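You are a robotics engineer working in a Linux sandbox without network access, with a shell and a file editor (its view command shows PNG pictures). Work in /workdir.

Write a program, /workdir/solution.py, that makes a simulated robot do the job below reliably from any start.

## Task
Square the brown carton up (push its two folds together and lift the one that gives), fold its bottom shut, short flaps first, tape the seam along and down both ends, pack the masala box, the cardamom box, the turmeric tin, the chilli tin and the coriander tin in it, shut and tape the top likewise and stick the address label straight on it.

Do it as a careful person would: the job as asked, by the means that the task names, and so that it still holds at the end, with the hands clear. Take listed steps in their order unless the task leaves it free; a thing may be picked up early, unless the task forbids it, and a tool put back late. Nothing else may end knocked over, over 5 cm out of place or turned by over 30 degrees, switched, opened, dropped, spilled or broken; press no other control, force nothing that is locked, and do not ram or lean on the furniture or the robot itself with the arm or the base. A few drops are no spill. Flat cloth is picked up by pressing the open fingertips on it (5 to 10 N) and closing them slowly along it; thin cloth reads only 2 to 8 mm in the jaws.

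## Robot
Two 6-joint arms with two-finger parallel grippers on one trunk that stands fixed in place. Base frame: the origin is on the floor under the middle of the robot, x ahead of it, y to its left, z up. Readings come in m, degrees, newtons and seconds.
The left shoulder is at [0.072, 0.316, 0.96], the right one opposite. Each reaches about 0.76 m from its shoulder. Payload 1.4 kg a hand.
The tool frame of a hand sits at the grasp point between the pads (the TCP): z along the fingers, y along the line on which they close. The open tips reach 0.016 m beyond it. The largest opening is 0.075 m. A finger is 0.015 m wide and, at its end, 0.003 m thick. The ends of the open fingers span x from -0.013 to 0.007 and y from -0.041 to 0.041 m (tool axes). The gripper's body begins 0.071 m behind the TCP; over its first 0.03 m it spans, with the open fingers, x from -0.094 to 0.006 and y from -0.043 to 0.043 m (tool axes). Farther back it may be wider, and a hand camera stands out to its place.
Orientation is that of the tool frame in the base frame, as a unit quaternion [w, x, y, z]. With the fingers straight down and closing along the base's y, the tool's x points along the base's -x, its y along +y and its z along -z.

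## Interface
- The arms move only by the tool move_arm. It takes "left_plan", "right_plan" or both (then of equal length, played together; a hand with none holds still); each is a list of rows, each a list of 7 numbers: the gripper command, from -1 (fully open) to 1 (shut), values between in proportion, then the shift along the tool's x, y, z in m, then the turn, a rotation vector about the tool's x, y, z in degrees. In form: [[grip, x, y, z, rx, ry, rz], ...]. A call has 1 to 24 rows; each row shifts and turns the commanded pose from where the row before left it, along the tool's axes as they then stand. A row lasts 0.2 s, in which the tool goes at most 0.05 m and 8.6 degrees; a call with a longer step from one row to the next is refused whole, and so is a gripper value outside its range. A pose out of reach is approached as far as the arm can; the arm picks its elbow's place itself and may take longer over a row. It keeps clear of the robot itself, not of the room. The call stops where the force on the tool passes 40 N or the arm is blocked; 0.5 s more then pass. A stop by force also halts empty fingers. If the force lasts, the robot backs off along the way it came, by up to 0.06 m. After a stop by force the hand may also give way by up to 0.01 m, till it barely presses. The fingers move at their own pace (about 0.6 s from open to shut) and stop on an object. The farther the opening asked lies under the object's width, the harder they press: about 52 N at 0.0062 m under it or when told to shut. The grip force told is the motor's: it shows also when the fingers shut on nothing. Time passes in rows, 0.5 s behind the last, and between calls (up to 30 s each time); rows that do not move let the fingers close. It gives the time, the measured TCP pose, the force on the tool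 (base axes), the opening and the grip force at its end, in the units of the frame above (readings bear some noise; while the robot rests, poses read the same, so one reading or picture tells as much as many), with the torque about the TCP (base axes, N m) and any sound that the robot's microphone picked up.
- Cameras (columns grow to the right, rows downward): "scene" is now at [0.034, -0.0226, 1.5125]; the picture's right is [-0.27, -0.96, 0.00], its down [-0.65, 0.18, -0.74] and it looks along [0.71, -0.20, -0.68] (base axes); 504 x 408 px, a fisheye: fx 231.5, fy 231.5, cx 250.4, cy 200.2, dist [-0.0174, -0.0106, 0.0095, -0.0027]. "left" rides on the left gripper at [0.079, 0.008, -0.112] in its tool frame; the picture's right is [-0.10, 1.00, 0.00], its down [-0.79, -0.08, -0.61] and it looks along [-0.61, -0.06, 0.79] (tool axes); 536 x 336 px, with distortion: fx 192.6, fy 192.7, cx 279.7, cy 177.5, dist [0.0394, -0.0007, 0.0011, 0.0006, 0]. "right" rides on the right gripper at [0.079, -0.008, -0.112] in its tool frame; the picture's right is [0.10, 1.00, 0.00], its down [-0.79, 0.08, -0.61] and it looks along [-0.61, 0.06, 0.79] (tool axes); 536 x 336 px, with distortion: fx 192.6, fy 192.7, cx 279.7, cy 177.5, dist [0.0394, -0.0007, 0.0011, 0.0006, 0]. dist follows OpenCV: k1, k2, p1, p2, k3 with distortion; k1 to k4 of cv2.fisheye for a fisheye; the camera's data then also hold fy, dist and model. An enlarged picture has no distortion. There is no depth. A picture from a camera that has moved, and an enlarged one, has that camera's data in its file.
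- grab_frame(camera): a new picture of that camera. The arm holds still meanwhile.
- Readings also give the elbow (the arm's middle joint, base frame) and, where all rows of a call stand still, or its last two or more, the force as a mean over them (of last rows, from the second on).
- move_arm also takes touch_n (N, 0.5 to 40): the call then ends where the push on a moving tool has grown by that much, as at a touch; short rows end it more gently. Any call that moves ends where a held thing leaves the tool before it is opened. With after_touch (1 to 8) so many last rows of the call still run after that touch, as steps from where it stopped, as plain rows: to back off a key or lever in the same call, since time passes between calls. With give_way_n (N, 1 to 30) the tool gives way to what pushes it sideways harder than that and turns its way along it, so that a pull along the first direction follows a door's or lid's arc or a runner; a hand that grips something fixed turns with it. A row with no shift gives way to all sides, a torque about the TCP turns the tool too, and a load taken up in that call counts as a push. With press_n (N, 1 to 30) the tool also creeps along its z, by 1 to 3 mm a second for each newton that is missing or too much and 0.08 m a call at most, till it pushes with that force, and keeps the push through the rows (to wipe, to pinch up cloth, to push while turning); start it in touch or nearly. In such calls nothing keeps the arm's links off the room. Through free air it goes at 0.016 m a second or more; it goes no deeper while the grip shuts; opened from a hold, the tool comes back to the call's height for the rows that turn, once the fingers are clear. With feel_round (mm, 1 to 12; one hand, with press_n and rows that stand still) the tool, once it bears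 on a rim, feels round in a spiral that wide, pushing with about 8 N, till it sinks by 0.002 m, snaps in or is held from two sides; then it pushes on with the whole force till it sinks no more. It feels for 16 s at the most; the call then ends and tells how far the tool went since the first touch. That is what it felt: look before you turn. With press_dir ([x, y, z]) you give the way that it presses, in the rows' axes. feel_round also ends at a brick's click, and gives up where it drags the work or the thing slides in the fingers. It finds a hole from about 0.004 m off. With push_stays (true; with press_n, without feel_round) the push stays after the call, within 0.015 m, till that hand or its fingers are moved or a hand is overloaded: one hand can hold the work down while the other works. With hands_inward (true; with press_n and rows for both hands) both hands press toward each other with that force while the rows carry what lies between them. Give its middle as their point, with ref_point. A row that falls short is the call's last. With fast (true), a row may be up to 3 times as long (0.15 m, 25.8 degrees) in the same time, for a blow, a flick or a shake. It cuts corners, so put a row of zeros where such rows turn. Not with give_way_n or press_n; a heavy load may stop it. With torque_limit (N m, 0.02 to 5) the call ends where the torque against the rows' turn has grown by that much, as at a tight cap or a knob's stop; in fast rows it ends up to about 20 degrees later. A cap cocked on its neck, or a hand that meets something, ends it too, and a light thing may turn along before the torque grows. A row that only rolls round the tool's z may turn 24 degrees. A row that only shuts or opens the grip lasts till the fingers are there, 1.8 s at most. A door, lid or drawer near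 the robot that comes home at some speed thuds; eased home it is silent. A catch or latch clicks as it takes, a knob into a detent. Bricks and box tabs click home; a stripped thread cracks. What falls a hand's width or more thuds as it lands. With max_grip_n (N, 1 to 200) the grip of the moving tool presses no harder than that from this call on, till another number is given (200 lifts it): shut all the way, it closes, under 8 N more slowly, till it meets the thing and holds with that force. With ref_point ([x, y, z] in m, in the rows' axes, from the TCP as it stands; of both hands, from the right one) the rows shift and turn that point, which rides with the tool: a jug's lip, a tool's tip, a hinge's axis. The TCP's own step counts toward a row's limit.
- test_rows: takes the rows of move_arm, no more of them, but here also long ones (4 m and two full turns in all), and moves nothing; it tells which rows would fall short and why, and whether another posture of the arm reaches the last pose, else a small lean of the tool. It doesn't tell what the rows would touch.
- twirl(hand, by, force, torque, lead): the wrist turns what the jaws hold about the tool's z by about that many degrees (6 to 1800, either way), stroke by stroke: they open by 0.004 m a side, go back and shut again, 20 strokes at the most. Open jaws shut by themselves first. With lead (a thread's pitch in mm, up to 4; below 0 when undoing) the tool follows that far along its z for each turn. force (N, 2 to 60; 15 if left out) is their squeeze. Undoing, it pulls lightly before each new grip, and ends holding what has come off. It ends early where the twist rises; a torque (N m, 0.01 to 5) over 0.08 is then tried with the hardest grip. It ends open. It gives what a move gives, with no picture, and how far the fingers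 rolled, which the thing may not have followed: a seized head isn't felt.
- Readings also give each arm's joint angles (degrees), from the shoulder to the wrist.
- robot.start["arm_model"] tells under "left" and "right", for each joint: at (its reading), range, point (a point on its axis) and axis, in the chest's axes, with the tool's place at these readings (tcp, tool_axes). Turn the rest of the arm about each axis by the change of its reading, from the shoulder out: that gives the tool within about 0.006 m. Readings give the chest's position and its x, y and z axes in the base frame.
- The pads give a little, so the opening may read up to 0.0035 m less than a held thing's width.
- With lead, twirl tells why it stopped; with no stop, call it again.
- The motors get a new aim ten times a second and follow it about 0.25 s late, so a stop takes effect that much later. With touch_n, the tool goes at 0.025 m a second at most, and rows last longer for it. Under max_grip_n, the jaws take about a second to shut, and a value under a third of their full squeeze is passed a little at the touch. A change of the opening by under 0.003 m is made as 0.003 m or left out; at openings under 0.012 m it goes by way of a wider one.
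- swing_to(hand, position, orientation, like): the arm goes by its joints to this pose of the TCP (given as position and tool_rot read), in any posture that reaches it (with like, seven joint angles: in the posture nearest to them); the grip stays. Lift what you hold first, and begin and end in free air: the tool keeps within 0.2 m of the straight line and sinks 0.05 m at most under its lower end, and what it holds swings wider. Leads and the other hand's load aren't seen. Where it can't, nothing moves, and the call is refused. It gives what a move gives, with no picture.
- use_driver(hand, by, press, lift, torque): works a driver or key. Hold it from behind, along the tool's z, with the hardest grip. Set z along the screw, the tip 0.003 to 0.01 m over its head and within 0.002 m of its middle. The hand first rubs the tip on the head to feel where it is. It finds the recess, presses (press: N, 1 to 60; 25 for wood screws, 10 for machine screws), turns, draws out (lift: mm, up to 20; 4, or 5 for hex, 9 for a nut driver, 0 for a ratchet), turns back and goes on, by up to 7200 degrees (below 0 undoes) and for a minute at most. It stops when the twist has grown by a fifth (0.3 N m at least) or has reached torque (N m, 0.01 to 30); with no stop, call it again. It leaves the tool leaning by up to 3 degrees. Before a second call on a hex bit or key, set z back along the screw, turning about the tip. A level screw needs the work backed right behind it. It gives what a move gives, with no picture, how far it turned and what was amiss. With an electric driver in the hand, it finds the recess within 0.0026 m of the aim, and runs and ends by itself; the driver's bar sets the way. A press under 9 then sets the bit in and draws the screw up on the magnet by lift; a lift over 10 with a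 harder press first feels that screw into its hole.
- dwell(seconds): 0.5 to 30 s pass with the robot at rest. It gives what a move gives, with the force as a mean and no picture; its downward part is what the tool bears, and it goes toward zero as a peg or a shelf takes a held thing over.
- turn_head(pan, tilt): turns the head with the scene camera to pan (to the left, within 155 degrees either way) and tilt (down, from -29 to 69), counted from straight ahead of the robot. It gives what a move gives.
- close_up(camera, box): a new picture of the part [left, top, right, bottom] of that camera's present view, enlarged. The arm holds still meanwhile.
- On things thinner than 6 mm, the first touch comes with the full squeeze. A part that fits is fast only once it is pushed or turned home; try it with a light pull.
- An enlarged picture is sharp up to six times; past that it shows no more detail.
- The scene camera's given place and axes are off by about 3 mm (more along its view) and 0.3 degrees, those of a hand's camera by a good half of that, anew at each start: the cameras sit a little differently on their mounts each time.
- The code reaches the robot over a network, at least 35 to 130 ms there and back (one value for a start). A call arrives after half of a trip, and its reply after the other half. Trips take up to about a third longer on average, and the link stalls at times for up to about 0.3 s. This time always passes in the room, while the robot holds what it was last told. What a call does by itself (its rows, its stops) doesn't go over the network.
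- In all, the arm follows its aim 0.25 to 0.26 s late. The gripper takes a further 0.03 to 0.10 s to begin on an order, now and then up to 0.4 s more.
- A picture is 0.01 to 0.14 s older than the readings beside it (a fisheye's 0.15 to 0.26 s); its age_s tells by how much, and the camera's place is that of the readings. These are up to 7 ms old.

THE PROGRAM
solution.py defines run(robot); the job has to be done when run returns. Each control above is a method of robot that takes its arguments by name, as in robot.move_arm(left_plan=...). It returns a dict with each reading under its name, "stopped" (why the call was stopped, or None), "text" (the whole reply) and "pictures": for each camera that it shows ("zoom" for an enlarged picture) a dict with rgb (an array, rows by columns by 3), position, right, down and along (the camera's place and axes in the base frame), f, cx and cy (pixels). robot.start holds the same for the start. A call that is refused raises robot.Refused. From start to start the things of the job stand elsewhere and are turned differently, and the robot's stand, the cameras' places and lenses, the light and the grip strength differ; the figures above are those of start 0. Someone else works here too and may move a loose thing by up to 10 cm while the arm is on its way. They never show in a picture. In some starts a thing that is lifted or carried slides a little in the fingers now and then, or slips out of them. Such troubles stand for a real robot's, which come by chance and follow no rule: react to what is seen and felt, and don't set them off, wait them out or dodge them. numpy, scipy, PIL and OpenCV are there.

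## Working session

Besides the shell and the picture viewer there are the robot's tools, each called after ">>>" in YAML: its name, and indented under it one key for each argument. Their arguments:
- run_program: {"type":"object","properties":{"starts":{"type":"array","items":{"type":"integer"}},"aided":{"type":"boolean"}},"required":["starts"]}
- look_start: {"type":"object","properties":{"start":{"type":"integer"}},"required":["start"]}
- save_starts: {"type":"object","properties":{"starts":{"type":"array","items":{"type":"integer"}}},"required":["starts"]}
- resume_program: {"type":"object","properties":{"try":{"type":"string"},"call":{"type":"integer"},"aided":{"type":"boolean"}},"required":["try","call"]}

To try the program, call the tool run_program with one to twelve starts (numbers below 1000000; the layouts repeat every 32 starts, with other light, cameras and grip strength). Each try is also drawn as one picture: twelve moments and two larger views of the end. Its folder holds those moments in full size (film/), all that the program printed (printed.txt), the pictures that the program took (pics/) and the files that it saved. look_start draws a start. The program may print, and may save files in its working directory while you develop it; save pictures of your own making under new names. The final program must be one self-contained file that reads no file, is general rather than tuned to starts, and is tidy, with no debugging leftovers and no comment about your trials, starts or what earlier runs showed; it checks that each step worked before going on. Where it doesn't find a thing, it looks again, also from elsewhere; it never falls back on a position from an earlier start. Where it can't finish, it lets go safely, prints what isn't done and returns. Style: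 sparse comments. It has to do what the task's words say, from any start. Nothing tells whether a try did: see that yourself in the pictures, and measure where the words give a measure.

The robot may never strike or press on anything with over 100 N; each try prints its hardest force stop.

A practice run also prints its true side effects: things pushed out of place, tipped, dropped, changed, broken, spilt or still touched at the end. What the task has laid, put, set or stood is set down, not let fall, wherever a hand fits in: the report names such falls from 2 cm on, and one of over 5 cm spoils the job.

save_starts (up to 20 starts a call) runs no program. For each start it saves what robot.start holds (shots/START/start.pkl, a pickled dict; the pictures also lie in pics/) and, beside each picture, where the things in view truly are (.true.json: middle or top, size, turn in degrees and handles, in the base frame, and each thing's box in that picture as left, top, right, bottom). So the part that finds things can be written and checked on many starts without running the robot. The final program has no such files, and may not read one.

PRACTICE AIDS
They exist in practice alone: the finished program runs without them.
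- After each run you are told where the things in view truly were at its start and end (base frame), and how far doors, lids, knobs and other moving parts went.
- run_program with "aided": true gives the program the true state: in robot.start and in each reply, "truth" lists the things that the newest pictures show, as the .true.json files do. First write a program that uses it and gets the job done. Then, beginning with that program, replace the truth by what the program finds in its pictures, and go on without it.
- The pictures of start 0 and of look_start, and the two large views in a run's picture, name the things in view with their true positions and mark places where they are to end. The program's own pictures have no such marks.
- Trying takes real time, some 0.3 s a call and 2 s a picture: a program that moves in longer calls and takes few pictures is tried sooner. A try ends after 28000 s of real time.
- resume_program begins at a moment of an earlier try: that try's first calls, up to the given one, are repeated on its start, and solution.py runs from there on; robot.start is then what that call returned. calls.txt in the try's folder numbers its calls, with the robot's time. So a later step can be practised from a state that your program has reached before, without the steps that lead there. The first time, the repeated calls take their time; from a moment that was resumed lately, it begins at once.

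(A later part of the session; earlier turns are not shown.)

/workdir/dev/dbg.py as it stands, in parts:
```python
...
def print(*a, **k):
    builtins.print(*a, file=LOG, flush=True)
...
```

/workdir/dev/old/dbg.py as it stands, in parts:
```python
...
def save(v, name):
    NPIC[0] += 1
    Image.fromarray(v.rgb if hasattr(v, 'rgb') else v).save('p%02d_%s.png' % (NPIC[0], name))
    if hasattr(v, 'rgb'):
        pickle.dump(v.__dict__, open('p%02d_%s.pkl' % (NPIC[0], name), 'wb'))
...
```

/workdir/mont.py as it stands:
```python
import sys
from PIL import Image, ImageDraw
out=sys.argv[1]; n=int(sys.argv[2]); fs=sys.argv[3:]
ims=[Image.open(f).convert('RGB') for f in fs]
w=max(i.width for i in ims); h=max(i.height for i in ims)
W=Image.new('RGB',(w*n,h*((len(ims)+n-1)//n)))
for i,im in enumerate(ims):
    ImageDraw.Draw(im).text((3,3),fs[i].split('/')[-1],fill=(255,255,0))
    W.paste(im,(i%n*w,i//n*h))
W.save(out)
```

View /workdir/runs/096_start99/film.png

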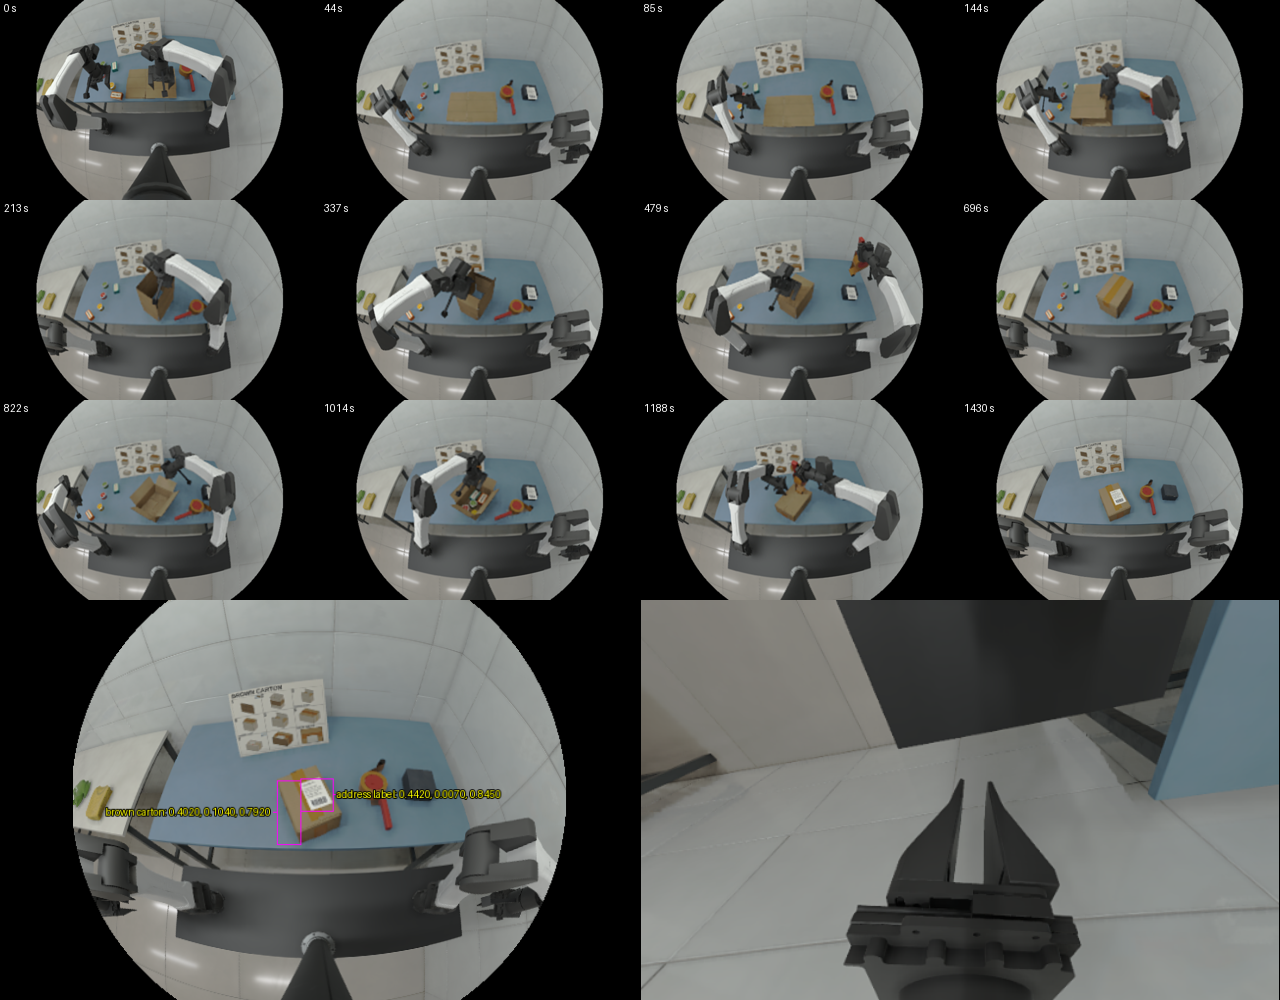

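```bash
cd /workdir; ./lg1 096 99 '== pack' 90 | grep -v "^ T:\|^roll\|^ pin "; echo; ./lg1 096 96 '== spread' 100
```

```text
== pack @509 t=1023 cpu=49
short [([ 0.061, -0.008, -0.027]), ([-0.061, -0.005, -0.022])]
 long l t1070 472,48,892 e -8,0,2 F -1,4,4 gap 0.0
 long r t1070 470,-26,863 e 1,-2,8 F -1,0,5 gap 0.0
 shut l t1089 471,40,852 e -6,-11,10 F 0,0,6 gap 0.0
 shut r t1089 424,4,862 e 16,18,19 F 1,1,7 gap 0.0
seen box 437,26 145,0,90,90,48,42 err 0,-1 0.4 90
== shut_top @546 t=1106 cpu=51
gun hover (([-0., 0., -0.]), (-0.2))
 gun r t1120 341,-209,769 e 0,-1,2 F 0,1,2 gap 21.7
grip [ 0. 12.] 3.9 12378 12813
 [t=1133.2] STOP stopped in row 13 (right hand): the force on the tool changed by as much as was asked
touch -4 err 2,2,-5 true -71,-142,-94
sight 1,1,-4 0.52 err 3,-2,-5 true -63,-155,-51
seen box 438,26 145,0,90,90,90,90 err 1,-1 0.3 90
raised [0. 0.]
grip [-1. 10.] 3.8 12447 12841
 [t=1161.8] heard: rip, snap, rip
 [t=1162.9] heard: snap, rip
 [t=1200.8] heard: snap, rip
 [t=1202.3] heard: rip, snap, rip
 [t=1206.0] heard: snap
grip [0. 7.] -0.3 11916 12403
grip [0. 8.] -0.5 12102 12588
 laid r t1228 341,-207,769 e -1,-5,3 F -1,0,2 gap 21.7
seen box 427,34 145,0,90,90,90,90 err 1,-2 0.4 90
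raised [0. 0.01]
taped [0.35 0.35 0.35 0.35 0.34 0.34 0.23] 0.1
== tape_seam2 @615 t=1239 cpu=55
gun move [ 0.373 -0.244 289.7 ] [ 0.486 -0.228 2.575] 0 1.0 1.0
gun hover (([-1., 1., 0.]), (0.2))
 gun r t1247 330,-171,765 e 1,-1,-1 F -1,0,3 gap 21.7
 laid r t1255 404,-250,767 e 2,0,2 F -1,-1,-2 gap 21.7
== return_gun @631 t=1266 cpu=57
 pinch l t1282 404,148,825 e -1,4,-5 F 5,2,-2 gap 0.0
 pinch r t1282 440,-75,830 e -1,-1,-2 F -3,-2,2 gap 0.0
 steered l t1284 323,72,825 e -9,4,-5 F -2,4,2 gap 0.0
 steered r t1284 524,-1,828 e 7,-1,1 F -2,-5,2 gap 0.0
seen box [ 0.427 0.034 208. 0. 90. 90. 90. 90. ]
seen box 436,38 219,0,90,90,90,90 err 2,2 -0.9 90
 pinch l t1315 445,148,830 e -3,0,-1 F -4,2,1 gap 0.0
 pinch r t1315 429,-73,827 e 3,-1,-3 F 7,-1,-1 gap 0.0
 steered l t1317 467,144,830 e 0,1,-1 F -4,1,0 gap 0.0
 steered r t1317 410,-70,826 e 3,-2,-5 F 5,-1,-2 gap 0.0
seen box 436,38 208,0,90,90,90,90 err 4,4 5.0 90
seen box 433,36 202,0,90,90,90,90 err 2,2 -0.5 90
== turn_box @656 t=1332 cpu=59
label hover 6,-1,-2
 label r t1347 443,-411,836 e 5,1,9 F -11,-1,11 gap 2.9
== take_label @668 t=1350 cpu=60
held label [-0.003 -0.001 0. 14.95 35. ] 0.844831215670614
 dab l t1375 452,37,859 e -2,-4,12 F -1,2,12 gap 30.2
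seen box 434,36 203,0,90,90,90,90 err 3,3 0.5 90
label 5,-29 -0.8 0.99
 dab l t1406 389,10,859 e 0,-4,11 F -3,4,18 gap 29.9
 dab l t1413 422,26,859 e -2,-2,11 F -7,5,18 gap 29.9
 dab l t1420 457,38,859 e -3,-3,12 F 0,1,14 gap 29.9
seen box 433,35 202,0,90,90,90,90 err 2,2 0.2 90
label 4,-29 -0.5 0.98

== spread_flaps @396 t=918 cpu=43
hover masala box 20 -4 7 6
 grip l t928 462,380,767 e 6,3,-1 F 0,0,2 gap 47.0
held 9,11 5,13,-19
 put l t941 467,-59,790 e 5,-4,13 F -3,1,17 gap 46.4
 inside masala box -7,8,1 -6 1
seen box 441,4 147,0,-45,-69,-44,-38 err 1,-3 1.2 90
hover cardamom box 28 -12 18 9
 grip l t963 603,475,774 e 5,3,5 F -5,-1,2 gap 47.0
held 0,20 -2,11,-16
 put l t977 499,-10,787 e 0,3,11 F -3,0,11 gap 46.7
 inside cardamom box 0,1,0 -6 1
seen box 445,3 147,0,-45,-66,-41,-38 err 1,-3 1.0 90
hover turmeric tin 40 -7 15 0
 grip l t999 685,312,768 e 7,-4,0 F -2,0,6 gap 52.4
 put l t1007 491,328,768 e -3,-2,0 F 0,1,1 gap 52.4
hover turmeric tin 4 3 3 0
 grip l t1017 494,334,768 e 0,1,0 F 1,0,1 gap 52.1
held 8,13 7,13,-13
 put l t1029 365,-2,780 e 1,-2,7 F 1,-2,12 gap 52.1
 inside turmeric tin -10,22,2 41 0
seen box 427,-10 153,0,-45,-65,-39,-38 err 1,-1 1.0 90
hover chilli tin 4 1 4 0
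 grip l t1050 338,361,768 e 0,1,0 F -1,0,1 gap 52.4
held -5,16 -4,12,-5
 [t=1063.7] STOP stopped in row 2 (left hand): the force on the tool passed its limit at 44 N 
UPSET pack_one stopped in row 2 (left hand): the force on the tool passed its limit at 44 N 
 put l t1073 340,364,767 e 1,4,-1 F 0,0,1 gap 52.1
seen box 427,-10 153,0,-45,-64,-39,-38 err 1,-1 1.0 90
AGAIN the chilli tin is not in the carton
hover chilli tin 4 2 5 0
 grip l t1089 345,361,767 e 2,1,-1 F -2,-1,1 gap 52.1
held -1,14 -3,12,-10
 [t=1103.5] STOP stopped in row 2 (left hand): the force on the tool passed its limit at 45 N 
UPSET pack_one stopped in row 2 (left hand): the force on the tool passed its limit at 45 N 
 put l t1115 342,359,768 e -2,-1,1 F 0,0,1 gap 52.1
seen box 427,-10 153,0,-45,-64,-39,-38 err 1,-1 1.0 90
AGAIN the chilli tin is not in the carton
hover chilli tin 4 0 5 0
 grip l t1131 339,359,767 e 0,-1,-1 F -1,0,1 gap 52.4
 [t=1133.8] STOP stopped in row 4 (left hand): the held thing left the tool
UPSET pack_one stopped in row 4 (left hand): the held thing left the tool; the commanded pose is now the measured one
seen box 427,-10 153,0,-45,-64,-39,-38 err 1,-1 1.0 90
AGAIN the chilli tin is not in the carton
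hover chilli tin 4 2 6 0
 grip l t1148 361,370,770 e 2,-2,2 F 0,0,2 gap 52.4
held 0,13 -2,13,-13
 [t=1162.6] STOP stopped in row 2 (left hand): the force on the tool passed its limit at 48 N 
UPSET pack_one stopped in row 2 (left hand): the force on the tool passed its limit at 48 N 
 put l t1174 356,371,769 e -3,-1,2 F -2,1,12 gap 52.4
seen box 427,-1 149,0,-45,-66,-39,-38 err 1,-1 1.1 90
AGAIN the chilli tin is not in the carton
hover chilli tin 4 3 8 0
 grip l t1190 355,372,766 e 0,-2,-2 F -1,-1,2 gap 52.1
held -2,15 -1,11,-4
 [t=1202.4] STOP stopped in row 2 (left hand): the force on the tool passed its limit at 44 N 
UPSET pack_one stopped in row 2 (left hand): the force on the tool passed its limit at 44 N 
 put l t1212 357,375,767 e 2,2,3 F 0,0,1 gap 51.8
seen box 427,-1 149,0,-45,-68,-39,-38 err 1,-1 1.1 90
AGAIN the chilli tin is not in the carton
FAILED pack the chilli tin is not in the carton
 T: bc 467,65,792/-32/90
```

```bash
cd /workdir; ./lg1 096 99 '== shut_top' 50 | grep "^roll\|heard"; ls runs/096_start99/*.png | tail -8; python3 - <<'EOF'
from PIL import Image
import glob
fs = sorted(glob.glob('/workdir/runs/096_start99/p*_see_box.png') + glob.glob('/workdir/runs/096_start99/p*_find.png'))
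print(fs[-8:]); print(Image.open(fs[-1]).size)
EOF
```

```text
roll -60,25 0 at -64,1,32 F -1,-1,-1 err 2,1,-4 true -62,-158,-63 
roll -60,40 0 at -64,7,45 F -1,0,-8 err 3,-2,-5 true -61,-155,-51 
roll -150,-30 0 at -154,4,-24 F 0,0,-2 err 2,-1,-5 true -155,2,-25 
roll -150,-44 0 at -155,1,-37 F 0,-1,-1 err 3,1,-5 true -154,2,-38 
 [t=1161.8] heard: rip, snap, rip
roll -124,-44 0 9 -1 at -106,3,-50 F -12,4,-5 err -9,-2,-6 true -127,0,-52 rip, snap, rip
 [t=1162.9] heard: snap, rip
roll -124,-30 0 9 -1 at -106,3,-37 F -8,1,-7 err -7,-3,-7 true -126,-1,-39 snap, rip
roll -124,-10 0 1 -1 at -117,4,-12 F -3,4,-5 err 1,-1,-8 true -129,3,-16 rip
roll -93,18 10 1 at -82,3,16 F -4,5,-1 err 1,-1,-8 true -94,1,12 
roll -93,12 12 1 7 at -80,0,11 F -1,0,7 err 0,-1,-4 true -94,-1,11 rip
roll -50,12 15 1 7 at -47,-1,13 F -2,4,5 err -1,0,-5 true -62,-2,10 rip
roll 20,12 30 1 7 at 29,2,12 F -1,-3,3 err -3,-2,-3 true 10,-2,12 rip, rip
roll 80,12 50 1 7 at 85,-3,11 F -2,-2,5 err -7,1,-2 true 62,-4,12 rip, rip
roll 95,12 54 1 7 at 97,-4,12 F -2,-4,5 err -6,0,0 true 74,-6,14 rip
roll 132,-8 54 0 2 at 141,-4,-17 F 0,-1,-1 err -1,1,-6 true 124,-6,-20 
 [t=1200.8] heard: snap, rip
roll 124,-10 54 -7 2 at 134,-1,-22 F 6,-6,-3 err 5,3,-9 true 122,0,-29 snap, rip
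 [t=1202.3] heard: rip, snap, rip
roll 124,-44 54 -7 1 at 134,-1,-55 F 8,-2,-1 err 4,4,-9 true 122,0,-62 rip, snap, rip
 [t=1206.0] heard: snap
roll 124,-44 44 -1.5 at 137,6,-44 F 5,4,-6 err 1,1,-8 true 121,4,-50 snap
roll 145,50 10 at 145,5,53 F 0,-1,-7 err 4,-3,-10 true 133,0,45 
runs/096_start99/p075_see_tools.png
runs/096_start99/p076_see_box.png
runs/096_start99/p077_see_box.png
runs/096_start99/p078_see_tools.png
runs/096_start99/p079_peel_label.png
runs/096_start99/p080_aim_label.png
runs/096_start99/p081_see_box.png
runs/096_start99/p082_see_box.png
['/workdir/runs/096_start99/p062_see_box.png', '/workdir/runs/096_start99/p063_see_box.png', '/workdir/runs/096_start99/p068_see_box.png', '/workdir/runs/096_start99/p072_see_box.png', '/workdir/runs/096_start99/p076_see_box.png', '/workdir/runs/096_start99/p077_see_box.png', '/workdir/runs/096_start99/p081_see_box.png', '/workdir/runs/096_start99/p082_see_box.png']
(504, 504)
```

```bash
cd /workdir; python3 - <<'EOF'
from PIL import Image
fs = ['p072_see_box', 'p076_see_box', 'p082_see_box']
out = Image.new('RGB', (3*520, 520))
for i, f in enumerate(fs):
    im = Image.open('/workdir/runs/096_start99/%s.png' % f).crop((110, 130, 390, 410)).resize((520, 520), Image.LANCZOS)
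    out.paste(im, (520*i, 0))
out.save('/tmp/a.png')
EOF
```

```text
(no output)
```

View /tmp/a.png

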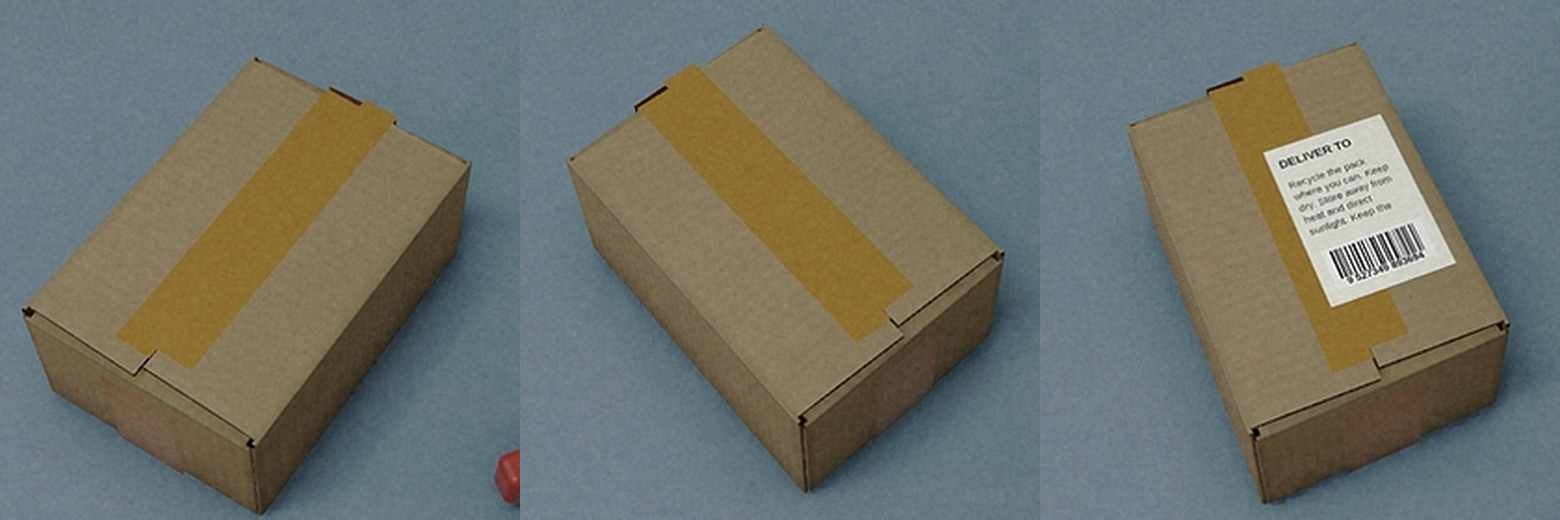

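```bash
cd /workdir; cat > dev/tapes.py <<'EOF'
import glob, re, sys
for f in sorted(glob.glob('/workdir/runs/*/log.txt')):
    if f.split('/')[3][:3] < sys.argv[1]: continue
    out = []
    for l in open(f):
        m = re.match(r'roll (-?\d+),(-?\d+) (\S+) ?(\S*) ?(\S*) ?at (\S+) F (\S+) err (\S+) true (-?\d+),(-?\d+),(-?\d+) ?(.*)', l)
        if not m: continue
        s, h = int(m[1]), int(m[2])
        if s == -60: 
            if h == 25 and out: print(f.split('/')[3], ' '.join(out)); out = []
            continue
        if m[4] in ('', '1', '0') and m[5] in ('', '2') and 'snap' not in m[12]: continue
        out.append('%s/%s%s' % (m[9], m[11], 'S' * m[12].count('snap') + ('r' if 'rip' in m[12] and 'snap' not in m[12] else '')))
    if out: print(f.split('/')[3], ' '.join(out))
EOF
python3 dev/tapes.py 060 | cut -c1-230
```

```text
078_start56 -123/-49 -122/-29 -122/-8 -86/14 -40/14 41/14 102/14 110/14 125/6 127/-42 129/-44 130/-46 130/-43 131/-44 131/-42 132/-42 135/-42 138/-40
083_start56 -126/-59 -127/-40 -127/-11 -111/15 -56/16 21/15 79/14 88/14 121/-18 122/-58 123/-48 122/-42 121/-41 124/-39 127/-38 129/-37 132/-38 132/-36 134/-33 -130/-62 -130/-44 -129/-7 -105/15 -57/17 14/15 74/16 86/14 121/-32 121
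084_start56 -128/-57r -128/-41S -127/-15r -104/13r -56/14r 25/14r 83/14r 97/12r 122/-19r 122/-66S 125/-50S
088_start64 -121/-61 -121/-48 -122/-62S -121/-52 -123/-60 -121/-51
088_start66 -124/-45r -122/-36 -123/-13r -93/17r -43/16r 47/14r 100/13r 142/-19 127/-16 126/-52r 139/-38S
088_start67 -205/-72S -119/-95 -120/-74 -119/-104 -121/-82 -122/-97 -122/-75
093_start67 -122/-49r -122/-35r -121/-14r -119/0 -119/-7 -131/-23 -121/2 -137/-10 -133/-9 -145/-16 -145/-17 -145/-17
094_start67 -123/-44r -122/-32 -120/-9r -74/11S -41/11r 17/10r 78/11r 91/13 129/-18r 127/-49r 128/-40S
094_start67 -128/-50r -127/-39r -129/-14r -89/11r -59/13r 15/12r 67/14r 79/12r 120/-25r 122/-57S 122/-49S
096_start96 -121/-47r -121/-36 -123/-13r -80/14r -42/13r 29/15r 83/16r 92/13 133/-14r 129/-45r 132/-43S
096_start97 -122/-46r -123/-33r -123/-8r -76/12r -44/11r 25/16r 83/14r 89/15 131/-9r 131/-25 132/-33r 131/-38 131/-40S
096_start99 -122/-42r -123/-33 -122/-8r -71/10S -37/12r 27/11r 85/11r 97/12r 128/-18r 127/-48r 130/-37S
096_start99 -123/-44r -123/-32r -123/-9r -73/10r -41/12r 29/11r 86/12r 96/13r 130/-14r 128/-46r 129/-36S
096_start99 -127/-52S -126/-39S -129/-16r -94/11r -62/10r 10/12r 62/12r 74/14r 122/-29S 122/-62S 121/-50S
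```

```bash
cd /workdir; for r in "094 67" "096 96" "096 97" "096 99"; do set -- $r; ./lg1 $1 $2 . 999 | grep "^roll -124,-30\|^roll -150,-44\|^roll -124,-10\|^roll -93\|^roll [89][0-9],12\|^roll 1[0-9][0-9],12\|^roll 124,-44 54\|^sight" | sed 's/ err [^ ]*//; s/^roll//; s/ rip.*//; s/ snap.*//' | tr '\n' '|' | sed 's/sight/\n/g'; done; echo; ./lg1 096 98 '== shut_bottom' 70 | grep -v "^roll -60\|^grip\|^ T:"
```

```text
 2,-5,-6 0.99 true -62,-160,-128| -150,-44 0 at -154,2,-44 F -6,5,-2 true -144,0,-48 | -124,-30 0 9 -1 at -110,4,-31 F -8,1,-7 true -122,-3,-32 | -124,-10 0 1 -1 at -126,2,-5 F -4,2,-6 true -120,-6,-9| -93,18 10 1 at -80,-2,18 F -5,5,-2 true -71,-7,14 | -93,12 12 1 7 at -78,-5,11 F -2,2,7 true -74,-8,11| 80,12 50 1 7 at 86,1,11 F -2,-1,5 true 78,-3,11| 94,12 54 1 7 at 99,0,12 F -1,-1,4 true 91,-4,13 | 124,-44 54 -7 1 at 123,-1,-46 F 8,-2,-2 true 127,1,-49|
 3,0,-4 0.97 true -61,-159,-51|
 4,-1,-4 0.98 true -67,-156,-49| -150,-44 0 at -157,1,-39 F 1,1,-2 true -159,2,-40 | -124,-30 0 9 -1 at -106,4,-36 F -8,1,-7 true -127,1,-39| -124,-10 0 1 -1 at -116,2,-10 F -2,1,-6 true -129,1,-14| -93,18 10 1 at -81,2,19 F -3,5,-3 true -94,1,16 | -93,12 12 1 7 at -77,-2,11 F -2,3,6 true -89,-2,11| 80,12 50 1 7 at 87,-2,12 F -2,-2,5 true 67,-5,14| 93,12 54 1 7 at 98,-3,12 F -2,-1,6 true 79,-5,12| 124,-44 54 -7 1 at 132,0,-52 F 7,-2,-1 true 122,1,-57|
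 -9,13,-8 0.97 true -70,-145,-130| -150,-44 0 at -154,2,-43 F -5,5,-2 true -144,-1,-50 | -124,-30 0 9 -1 at -114,2,-31 F -9,0,-7 true -121,-4,-36 | -124,-10 0 1 -1 at -124,2,-7 F -6,4,-2 true -123,-3,-13| -93,18 10 1 at -88,8,28 F -3,3,-2 true -84,6,23 | -93,12 12 1 7 at -81,-3,15 F -1,2,6 true -80,-1,14| 80,12 50 1 7 at 87,-3,2 F -2,-1,2 true 83,-11,16| 93,12 54 1 7 at 95,-1,9 F -1,0,5 true 92,-10,13 | 124,-44 54 -7 1 at 121,-2,-47 F 8,0,-1 true 129,-2,-45|
 -1,1,-12 0.21 true -63,-158,-135| -150,-44 0 at -156,1,-44 F -6,5,-2 true -150,-4,-47 | -124,-30 0 9 -1 at -114,5,-32 F -10,1,-8 true -123,-3,-33| -124,-10 0 1 -1 at -123,1,-5 F -6,5,-2 true -123,-7,-8| -93,18 10 1 at -78,-1,19 F -4,6,-1 true -78,-10,17 | -93,12 12 1 7 at -76,-6,11 F -1,2,5 true -76,-11,12| 80,12 50 1 7 at 91,-3,4 F -1,-2,2 true 83,-12,14| 89,12 54 1 7 at 95,-2,10 F 0,0,5 true 89,-12,15 | 124,-44 54 -7 1 at 125,7,-26 F 5,-6,4 true 131,10,-25 | 124,-44 54 -7 2.5 at 126,3,-33 F 5,-2,1 true 132,6,-33| 124,-44 54 -7 4 at 127,-2,-39 F 3,-3,0 true 131,2,-38 |
 2,3,-3 0.58 true -58,-154,-127| -150,-44 0 at -153,1,-46 F -5,6,-3 true -144,1,-48 | -124,-30 0 9 -1 at -111,3,-30 F -8,1,-7 true -123,-3,-33 | -124,-10 0 1 -1 at -125,0,-5 F -1,0,-7 true -122,-3,-8| -93,18 10 1 at -80,-1,19 F -3,5,-2 true -75,-7,16 | -93,12 12 1 7 at -77,-5,11 F -1,0,3 true -71,-12,10| 80,12 50 1 7 at 87,0,12 F -1,0,4 true 85,-3,11| 93,12 54 1 7 at 99,0,12 F -2,-3,3 true 97,-2,12| 124,-44 54 -7 1 at 121,-3,-43 F 7,-1,-2 true 127,0,-48|
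 2,-3,-5 0.37 true -58,-161,-129| -150,-44 0 at -155,0,-45 F -7,5,-2 true -150,-3,-49 | -124,-30 0 9 -1 at -113,4,-31 F -8,1,-8 true -123,-1,-32| -124,-10 0 1 -1 at -124,1,-5 F -3,2,-5 true -123,-2,-9| -93,18 10 1 at -79,-2,20 F -4,4,-1 true -76,-7,15 | -93,12 12 1 7 at -76,-5,12 F -2,1,7 true -73,-8,10| 80,12 50 1 7 at 90,1,11 F 0,-2,4 true 86,-3,12| 90,12 54 1 7 at 99,-1,12 F -1,1,4 true 96,-2,13| 124,-44 54 -7 1 at 120,-3,-41 F 7,-2,-1 true 128,1,-46|
 1,1,-4 0.52 true -63,-155,-51| -150,-44 0 at -155,1,-37 F 0,-1,-1 true -154,2,-38 | -124,-30 0 9 -1 at -106,3,-37 F -8,1,-7 true -126,-1,-39| -124,-10 0 1 -1 at -117,4,-12 F -3,4,-5 true -129,3,-16| -93,18 10 1 at -82,3,16 F -4,5,-1 true -94,1,12 | -93,12 12 1 7 at -80,0,11 F -1,0,7 true -94,-1,11| 80,12 50 1 7 at 85,-3,11 F -2,-2,5 true 62,-4,12| 95,12 54 1 7 at 97,-4,12 F -2,-4,5 true 74,-6,14| 124,-44 54 -7 1 at 134,-1,-55 F 8,-2,-1 true 122,0,-62|
== shut_bottom @253 t=564 cpu=34
gun hover (([10., 11., 3.]), (-0.5))
 gun r t577 288,-162,766 e -1,-2,-1 F -1,0,4 gap 21.8
UPSET lay_tape the tape gun has slid in the fingers
 laid r t600 291,-155,764 e 9,-6,9 F -4,0,12 gap 21.8
seen box 444,21 144,0,90,90,90,90 err 1,0 0.5 90
raised [0.07 0.7 ]
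taped [ 0.02 0.04 0.01 0.14 0.26 0.04 -0.03] -0.02
AGAIN the seam is not taped
gun move [ 0.344 -0.149 336.2 ] [ 0.345 -0.165 -25. ] 0 1.0 1.0
gun hover (([ 0., -8., 0.]), (-1.8))
 gun r t622 257,-137,766 e 0,-1,0 F -1,0,3 gap 22.0
 laid r t628 268,-148,766 e 7,-3,1 F 0,-1,3 gap 21.8
gun hover (([8., 9., 2.]), (-0.8))
 gun r t651 305,-168,768 e 3,-2,1 F -1,1,5 gap 21.8
UPSET lay_tape the tape gun has slid in the fingers
 laid r t674 319,-170,763 e 15,-10,18 F -7,-2,16 gap 21.8
seen box 444,21 144,0,90,90,90,90 err 1,1 0.5 90
raised [0.16 0.74]
taped [ 0.03 0.04 0. 0.14 0.27 0.04 -0.03] -0.02
AGAIN the seam is not taped
gun move [ 0.384 -0.169 337.975] [ 0.345 -0.165 -25. ] 0 1.0 1.0
gun hover (([ 1., -6., 0.]), (-1.1))
 gun r t700 298,-158,769 e 1,0,3 F 0,0,3 gap 21.9
 laid r t706 265,-150,768 e 5,-5,3 F -2,-1,13 gap 21.8
gun hover (([9., 9., 2.]), (-1.3))
 gun r t728 298,-169,766 e 1,-2,-1 F -1,2,4 gap 21.8
UPSET lay_tape the tape gun has slid in the fingers
 laid r t752 310,-167,762 e 16,-8,12 F -5,0,13 gap 21.8
seen box 444,21 144,0,90,90,90,90 err 1,0 0.5 90
raised [0.07 0.7 ]
taped [ 0.02 0.04 0.01 0.14 0.26 0.03 -0.03] -0.02
AGAIN the seam is not taped
gun move [ 0.371 -0.163 337. ] [ 0.345 -0.165 -25. ] 0 1.0 1.0
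 [t=765.9] right hand out of reach, approached as far as the arm can: row 2 (row 2: the arm would meet the robot's body; short by 0.006 m and 3.0 degrees)
gun hover (([ 1., -7., 0.]), (-1.4))
 gun r t776 284,-153,769 e 0,-2,3 F 0,1,3 gap 22.0
 laid r t781 265,-148,768 e 4,-3,3 F -2,0,14 gap 21.8
gun hover (([10., 10., 3.]), (-0.6))
 gun r t802 296,-165,768 e -1,-3,1 F -2,-1,2 gap 22.0
UPSET lay_tape the tape gun has slid in the fingers
 laid r t823 304,-159,778 e 15,-9,10 F -2,0,2 gap 21.8
seen box 444,21 144,0,90,90,90,90 err 1,1 0.5 90
raised [0.16 0.74]
taped [ 0.03 0.04 0. 0.14 0.27 0.03 -0.03] -0.01
AGAIN the seam is not taped
FAILED tape_seam the seam is not taped
```

```bash
cd /workdir; ./lg1 096 98 . 999 | grep "^grip\|^table\|^parking\|TIGHT" | head -12; ls runs/096_start98/*.png | sed -n 25,45p | xargs -n1 basename | tr '\n' ' '
```

```text
table 0.285 [-0.6 0.8] [ 0.72 -0.136 0.292] [-5.2 1.7 -1. -1.5 1.7 0. ]
parking [ 0.345 -0.165 -25. ] 1.42
grip [-12. -1.] -2.6 2216 8007
grip [ 0. -2.] 0.2 7940 7958
grip [-1. -4.] 0.7 7256 7472
grip [ 0. -11.] -11.3 7146 9751
grip [ 0. -1.] -0.8 9814 9890
grip [ 0. -1.] -0.2 9357 9475
grip [-6. -6.] -3.9 5964 9318
grip [ 0. -0.] -0.3 9391 9411
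grip [ 0. -5.] -0.3 8274 8460
grip [-13. 13.] 7.4 3796 8759
p024_see_box.png p025_see_tools.png p026_take_gun.png p027_gun_slid.png p028_gun_slid.png p029_gun_slid.png p030_see_box.png p031_see_tools.png p032_take_gun.png p033_see_tools.png p034_take_gun.png p035_gun_slid.png p036_gun_slid.png p037_gun_slid.png p038_see_box.png p039_see_tools.png p040_take_gun.png p041_see_tools.png p042_take_gun.png p043_gun_slid.png p044_gun_slid.png 
```

```bash
cd /workdir/runs/096_start98; python3 /workdir/mont.py /tmp/a.png 3 p025_see_tools.png p026_take_gun.png p027_gun_slid.png p028_gun_slid.png p035_gun_slid.png p031_see_tools.png
```

```text
(no output)
```

View /tmp/a.png

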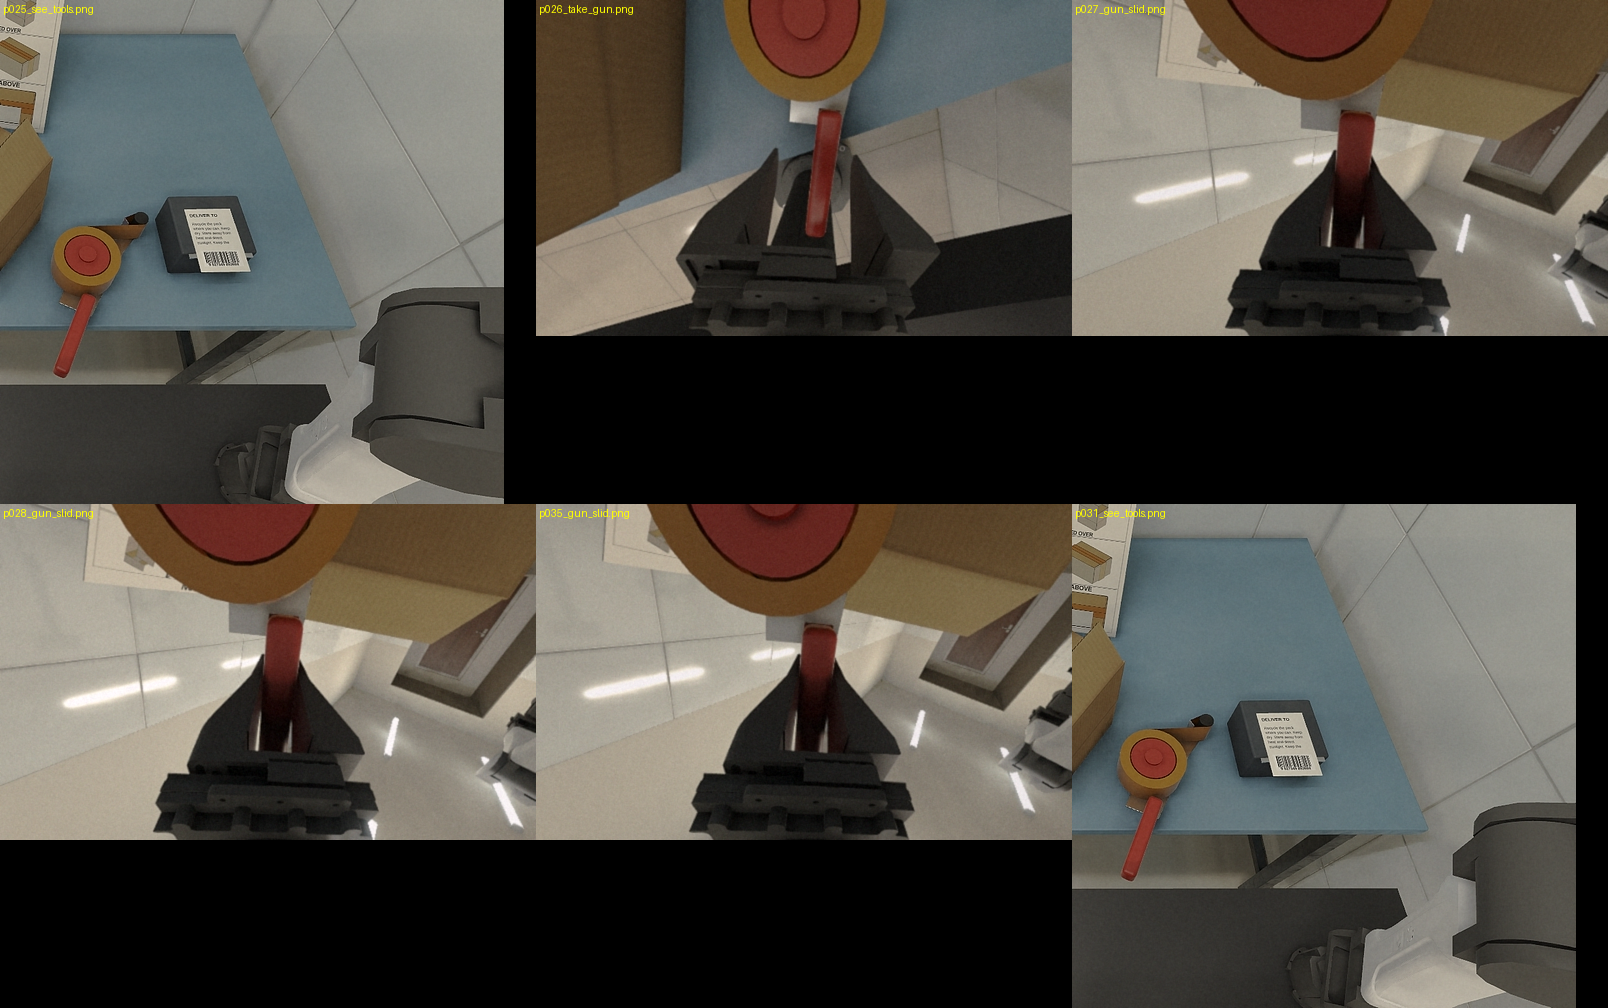

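```bash
cd /workdir; ./lg1 096 97 '== tape_seam' 40; ls runs/096_start97/*.png | tail -8 | xargs -n1 basename | tr '\n' ' '; for s in 96 97 98 99; do echo; echo $s; ./lg1 096 $s . 999 | grep "UPSET\|AGAIN\|TIGHT\|^==\|STOP" | grep -v "chilli\|slid in\|not taped\|limit at" | cut -c1-110 | sed 's/ cpu.*//' | tr '\n' ';'; done
```

```text
== tape_seam @313 t=694 cpu=35
 clamp l t713 498,107,872 e 20,6,1 F 9,10,0 gap 55.4
 clamp r t713 400,-34,889 e -1,-22,-20 F -11,-13,4 gap 0.0
 T: bc 508,91,866/146/90
slack -0.0013159317136923754
lying [ 0.4116 0.0166 -12. ]
 rolled l t724 483,141,867 e 6,-1,8 F -5,-1,2 gap 55.4
 rolled r t724 426,-120,863 e 0,3,0 F 5,-1,-2 gap 0.0
 T: bbf=90 bc 477,82,854/-103/93 fbf=90 lbf=95 rbf=96
stands [25025. 25020.] [ 0.4506 0.0137 166.05 0. 90. 90. 90. 90. ]
seen box 451,14 166,0,90,90,90,90 err 48,-86 89.1 93
AGAIN the carton could not be tipped over
 clamp l t757 461,105,868 e 15,10,-2 F 2,13,2 gap 55.4
 clamp r t757 427,-67,884 e 11,-21,-16 F -5,-15,5 gap 0.0
 T: bc 481,88,854/-100/93
slack 0.0011851003845637087
lying [ 0.4116 0.0166 -12. ]
 rolled l t767 481,141,863 e 3,-1,3 F -6,-1,0 gap 55.4
 rolled r t767 431,-123,861 e 5,0,-2 F 6,0,-2 gap 0.0
 T: bbf=90 bc 498,81,792/-11/90 fbf=90
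stands [21612. 20729.] [ 0.4845 0.0041 169.525 0. 90. 90. 90. 90. ]
seen box 484,4 170,0,90,90,90,90 err 1,-2 0.5 90
AGAIN the carton could not be tipped over
 pinch l t797 487,80,903 e 3,13,-7 F 1,7,2 gap 0.0
 pinch r t797 479,-73,906 e 2,-13,-10 F -6,-8,-1 gap 0.0
 T: bc 500,82,792/-11/90
 steered l t799 468,88,901 e 14,9,-3 F 3,7,3 gap 0.0
 steered r t799 432,-54,905 e 3,-16,-15 F 3,-7,3 gap 0.0
 T: bc 482,90,792/-20/90
seen box 445,20 154,0,90,90,90,90 err -8,-1 -5.0 90
seen box 453,19 159,0,90,90,90,90 err 0,-2 0.2 90
 clamp l t833 476,108,869 e 17,9,-1 F 5,12,-2 gap 55.0
 clamp r t833 417,-51,888 e 4,-17,-17 F -6,-14,2 gap 0.0
 T: bc 485,93,792/-20/89
slack -0.004150840070504952
 [t=836.8] heard: thud
lying [ 0.4116 0.0166 -12. ]
 rolled l t842 479,139,864 e 2,-3,4 F -5,-1,0 gap 55.0
 rolled r t842 434,-112,878 e 7,11,15 F 5,2,8 gap 0.0
 T: bbf=90 bc 447,-29,818/-2/100 btf=85 fbf=90
p029_gun_slid.png p030_gun_slid.png p031_see_box.png p032_stands.png p033_stands.png p034_see_box.png p035_stands.png p036_stages.png 
96
== survey @9 t=14;== square @69 t=154;== park_gun @88 t=182;== stand_tube @104 t=220;UPSET shear_back right hand out of reach, approached as far as the arm can;== crease_flaps @165 t=364; [t=407.5] STOP stopped in row 6 (right hand): the held thing left the tool;== shut_bottom @230 t=513; [t=538.6] STOP stopped in row 11 (right hand): the force on the tool changed by as much as was asked;== tape_seam @297 t=644;AGAIN the carton could not be tipped over;AGAIN the carton could not be tipped over;== turn_over @374 t=862;== spread_flaps @396 t=918; [t=1133.8] STOP stopped in row 4 (left hand): the held thing left the tool;UPSET pack_one stopped in row 4 (left hand): the held thing left the tool; the commanded pose is now the measu;
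97
== survey @9 t=14;== square @80 t=178;== park_gun @96 t=204;== stand_tube @113 t=244;UPSET shear_back left hand out of reach, approached as far as the arm can;== crease_flaps @176 t=392; [t=437.1] STOP stopped in row 5 (right hand): the held thing left the tool;== shut_bottom @241 t=546; [t=579.9] STOP stopped in row 11 (right hand): the force on the tool changed by as much as was asked;== tape_seam @313 t=694;AGAIN the carton could not be tipped over;AGAIN the carton could not be tipped over;AGAIN the carton could not be tipped over;
98
== survey @9 t=14;== square @81 t=178;== park_gun @100 t=207;UPSET raise_tube the flap was missed; [t=264.3] STOP stopped in row 5 (right hand): the held thing left the tool;UPSET raise_tube stopped in row 5 (right hand): the held thing left the tool; the commanded pose is now the me;== stand_tube @128 t=277;== crease_flaps @204 t=456; [t=511.3] STOP stopped in row 6 (right hand): the held thing left the tool;== shut_bottom @253 t=564;
99
== survey @9 t=15;== square @76 t=162;== park_gun @92 t=190;== stand_tube @109 t=229;== crease_flaps @150 t=328; [t=368.5] STOP stopped in row 6 (right hand): the held thing left the tool; [t=383.1] STOP stopped in row 6 (right hand): the held thing left the tool;== shut_bottom @196 t=432; [t=455.8] STOP stopped in row 13 (right hand): the force on the tool changed by as much as was asked; [t=591.8] STOP stopped in row 12 (right hand): the force on the tool changed by as much as was asked;== tape_seam @333 t=698;== turn_over @367 t=780;== spread_flaps @389 t=835;== pack @509 t=1023;== shut_top @546 t=1106; [t=1133.2] STOP stopped in row 13 (right hand): the force on the tool changed by as much as was asked;== tape_seam2 @615 t=1239;== return_gun @631 t=1266;== turn_box @656 t=1332;== take_label @668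 t=1350;== stick_label @714 t=1430;
```

```bash
cd /workdir/runs/096_start97; python3 /workdir/mont.py /tmp/a.png 4 p031_see_box.png p032_stands.png p033_stands.png p035_stands.png; cd /workdir; ./lg1 096 96 '== tape_seam' 60 | grep "stands\|AGAIN\|T: bbf"; for s in 96 97 98 99; do ./lg1 096 $s '== stand_tube' 70 | sed '/== crease/q' | grep "seen box\|UPSET\|crease r\|fetch\|out of reach" | cut -c1-150 | sed 's/ err.*//; s/seen box //; s/ t[0-9]* .*//' | tr '\n' '|'; echo; done
```

```text
 T: bbf=90 bc 496,84,866/165/90 fbf=90 lbf=96
stands [24527. 23257.] [ 0.4738 0.0108 164.9 0. 90. 90. 90. 90. ]
AGAIN the carton could not be tipped over
 T: bbf=90 bc 497,83,866/165/90 fbf=90 lbf=96
stands [24429. 23147.] [ 0.4752 0.0102 165.525 0. 90. 90. 90. 90. ]
AGAIN the carton could not be tipped over
 T: bbf=90 bc 507,79,854/-106/93 fbf=90 lbf=95 rbf=96
stands [24994. 25023.] [ 0.4555 0.0143 -16.5 ]
 T: bbf=90 bc 503,83,856/-50/93 fbf=90 rtf=-11
 T: bbf=90 bc 481,72,829/-27/91 fbf=90 rtf=-5
 T: bbf=90 bc 480,84,796/-33/91 fbf=90 rtf=4
stands [28716. 25786.] [ 0.4386 0.0181 147.1 0. 10.375 2.5 0. 5. ]
441,20 147,-4,0,2,0,2| crease r|460,39 160,5,21,2,0,1| crease r|474,37 158,6,22,28,-2,0| [t=345.2] right hand out of reach, approached as far as the arm can: row 1 (row 1: the arm can't take that pose from this posture; short by 0.0 m and|UPSET shear_back right hand out of reach, approached as far as the arm can| [t=347.5] left hand out of reach, approached as far as the arm can: row 4 (row 4: the arm would meet the other arm; short by 0.005 m and 0.0 degrees)|444,25 149,3,25,26,0,2|
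442,16 150,-1,0,2,0,2| crease r|455,29 159,6,24,4,0,1| crease r|469,32 159,6,21,29,-1,0| [t=372.8] left hand out of reach, approached as far as the arm can: row 1 (row 1: the arm can't take that pose from this posture; short by 0.0 m and | [t=372.8] right hand out of reach, approached as far as the arm can: row 1 (row 1: the arm can't take that pose from this posture; short by 0.0 m and|UPSET shear_back left hand out of reach, approached as far as the arm can| [t=375.3] left hand out of reach, approached as far as the arm can: row 4 (row 4: the arm would meet the other arm; short by 0.006 m and 0.0 degrees)|443,26 149,2,25,28,0,2|
fetch 531,-30,993 -27 -121 0 0|414,41 149,17,-2,2,0,0|450,20 149,2,-4,4,0,0| crease r|444,42 160,7,20,2,0,0| crease r|455,48 154,5,20,28,0,-2|445,27 150,3,20,28,0,0|
 crease r|447,0 150,10,20,5,0,-2| crease r|464,12 140,5,22,28,-1,-4|440,16 150,2,22,28,0,-2|
```

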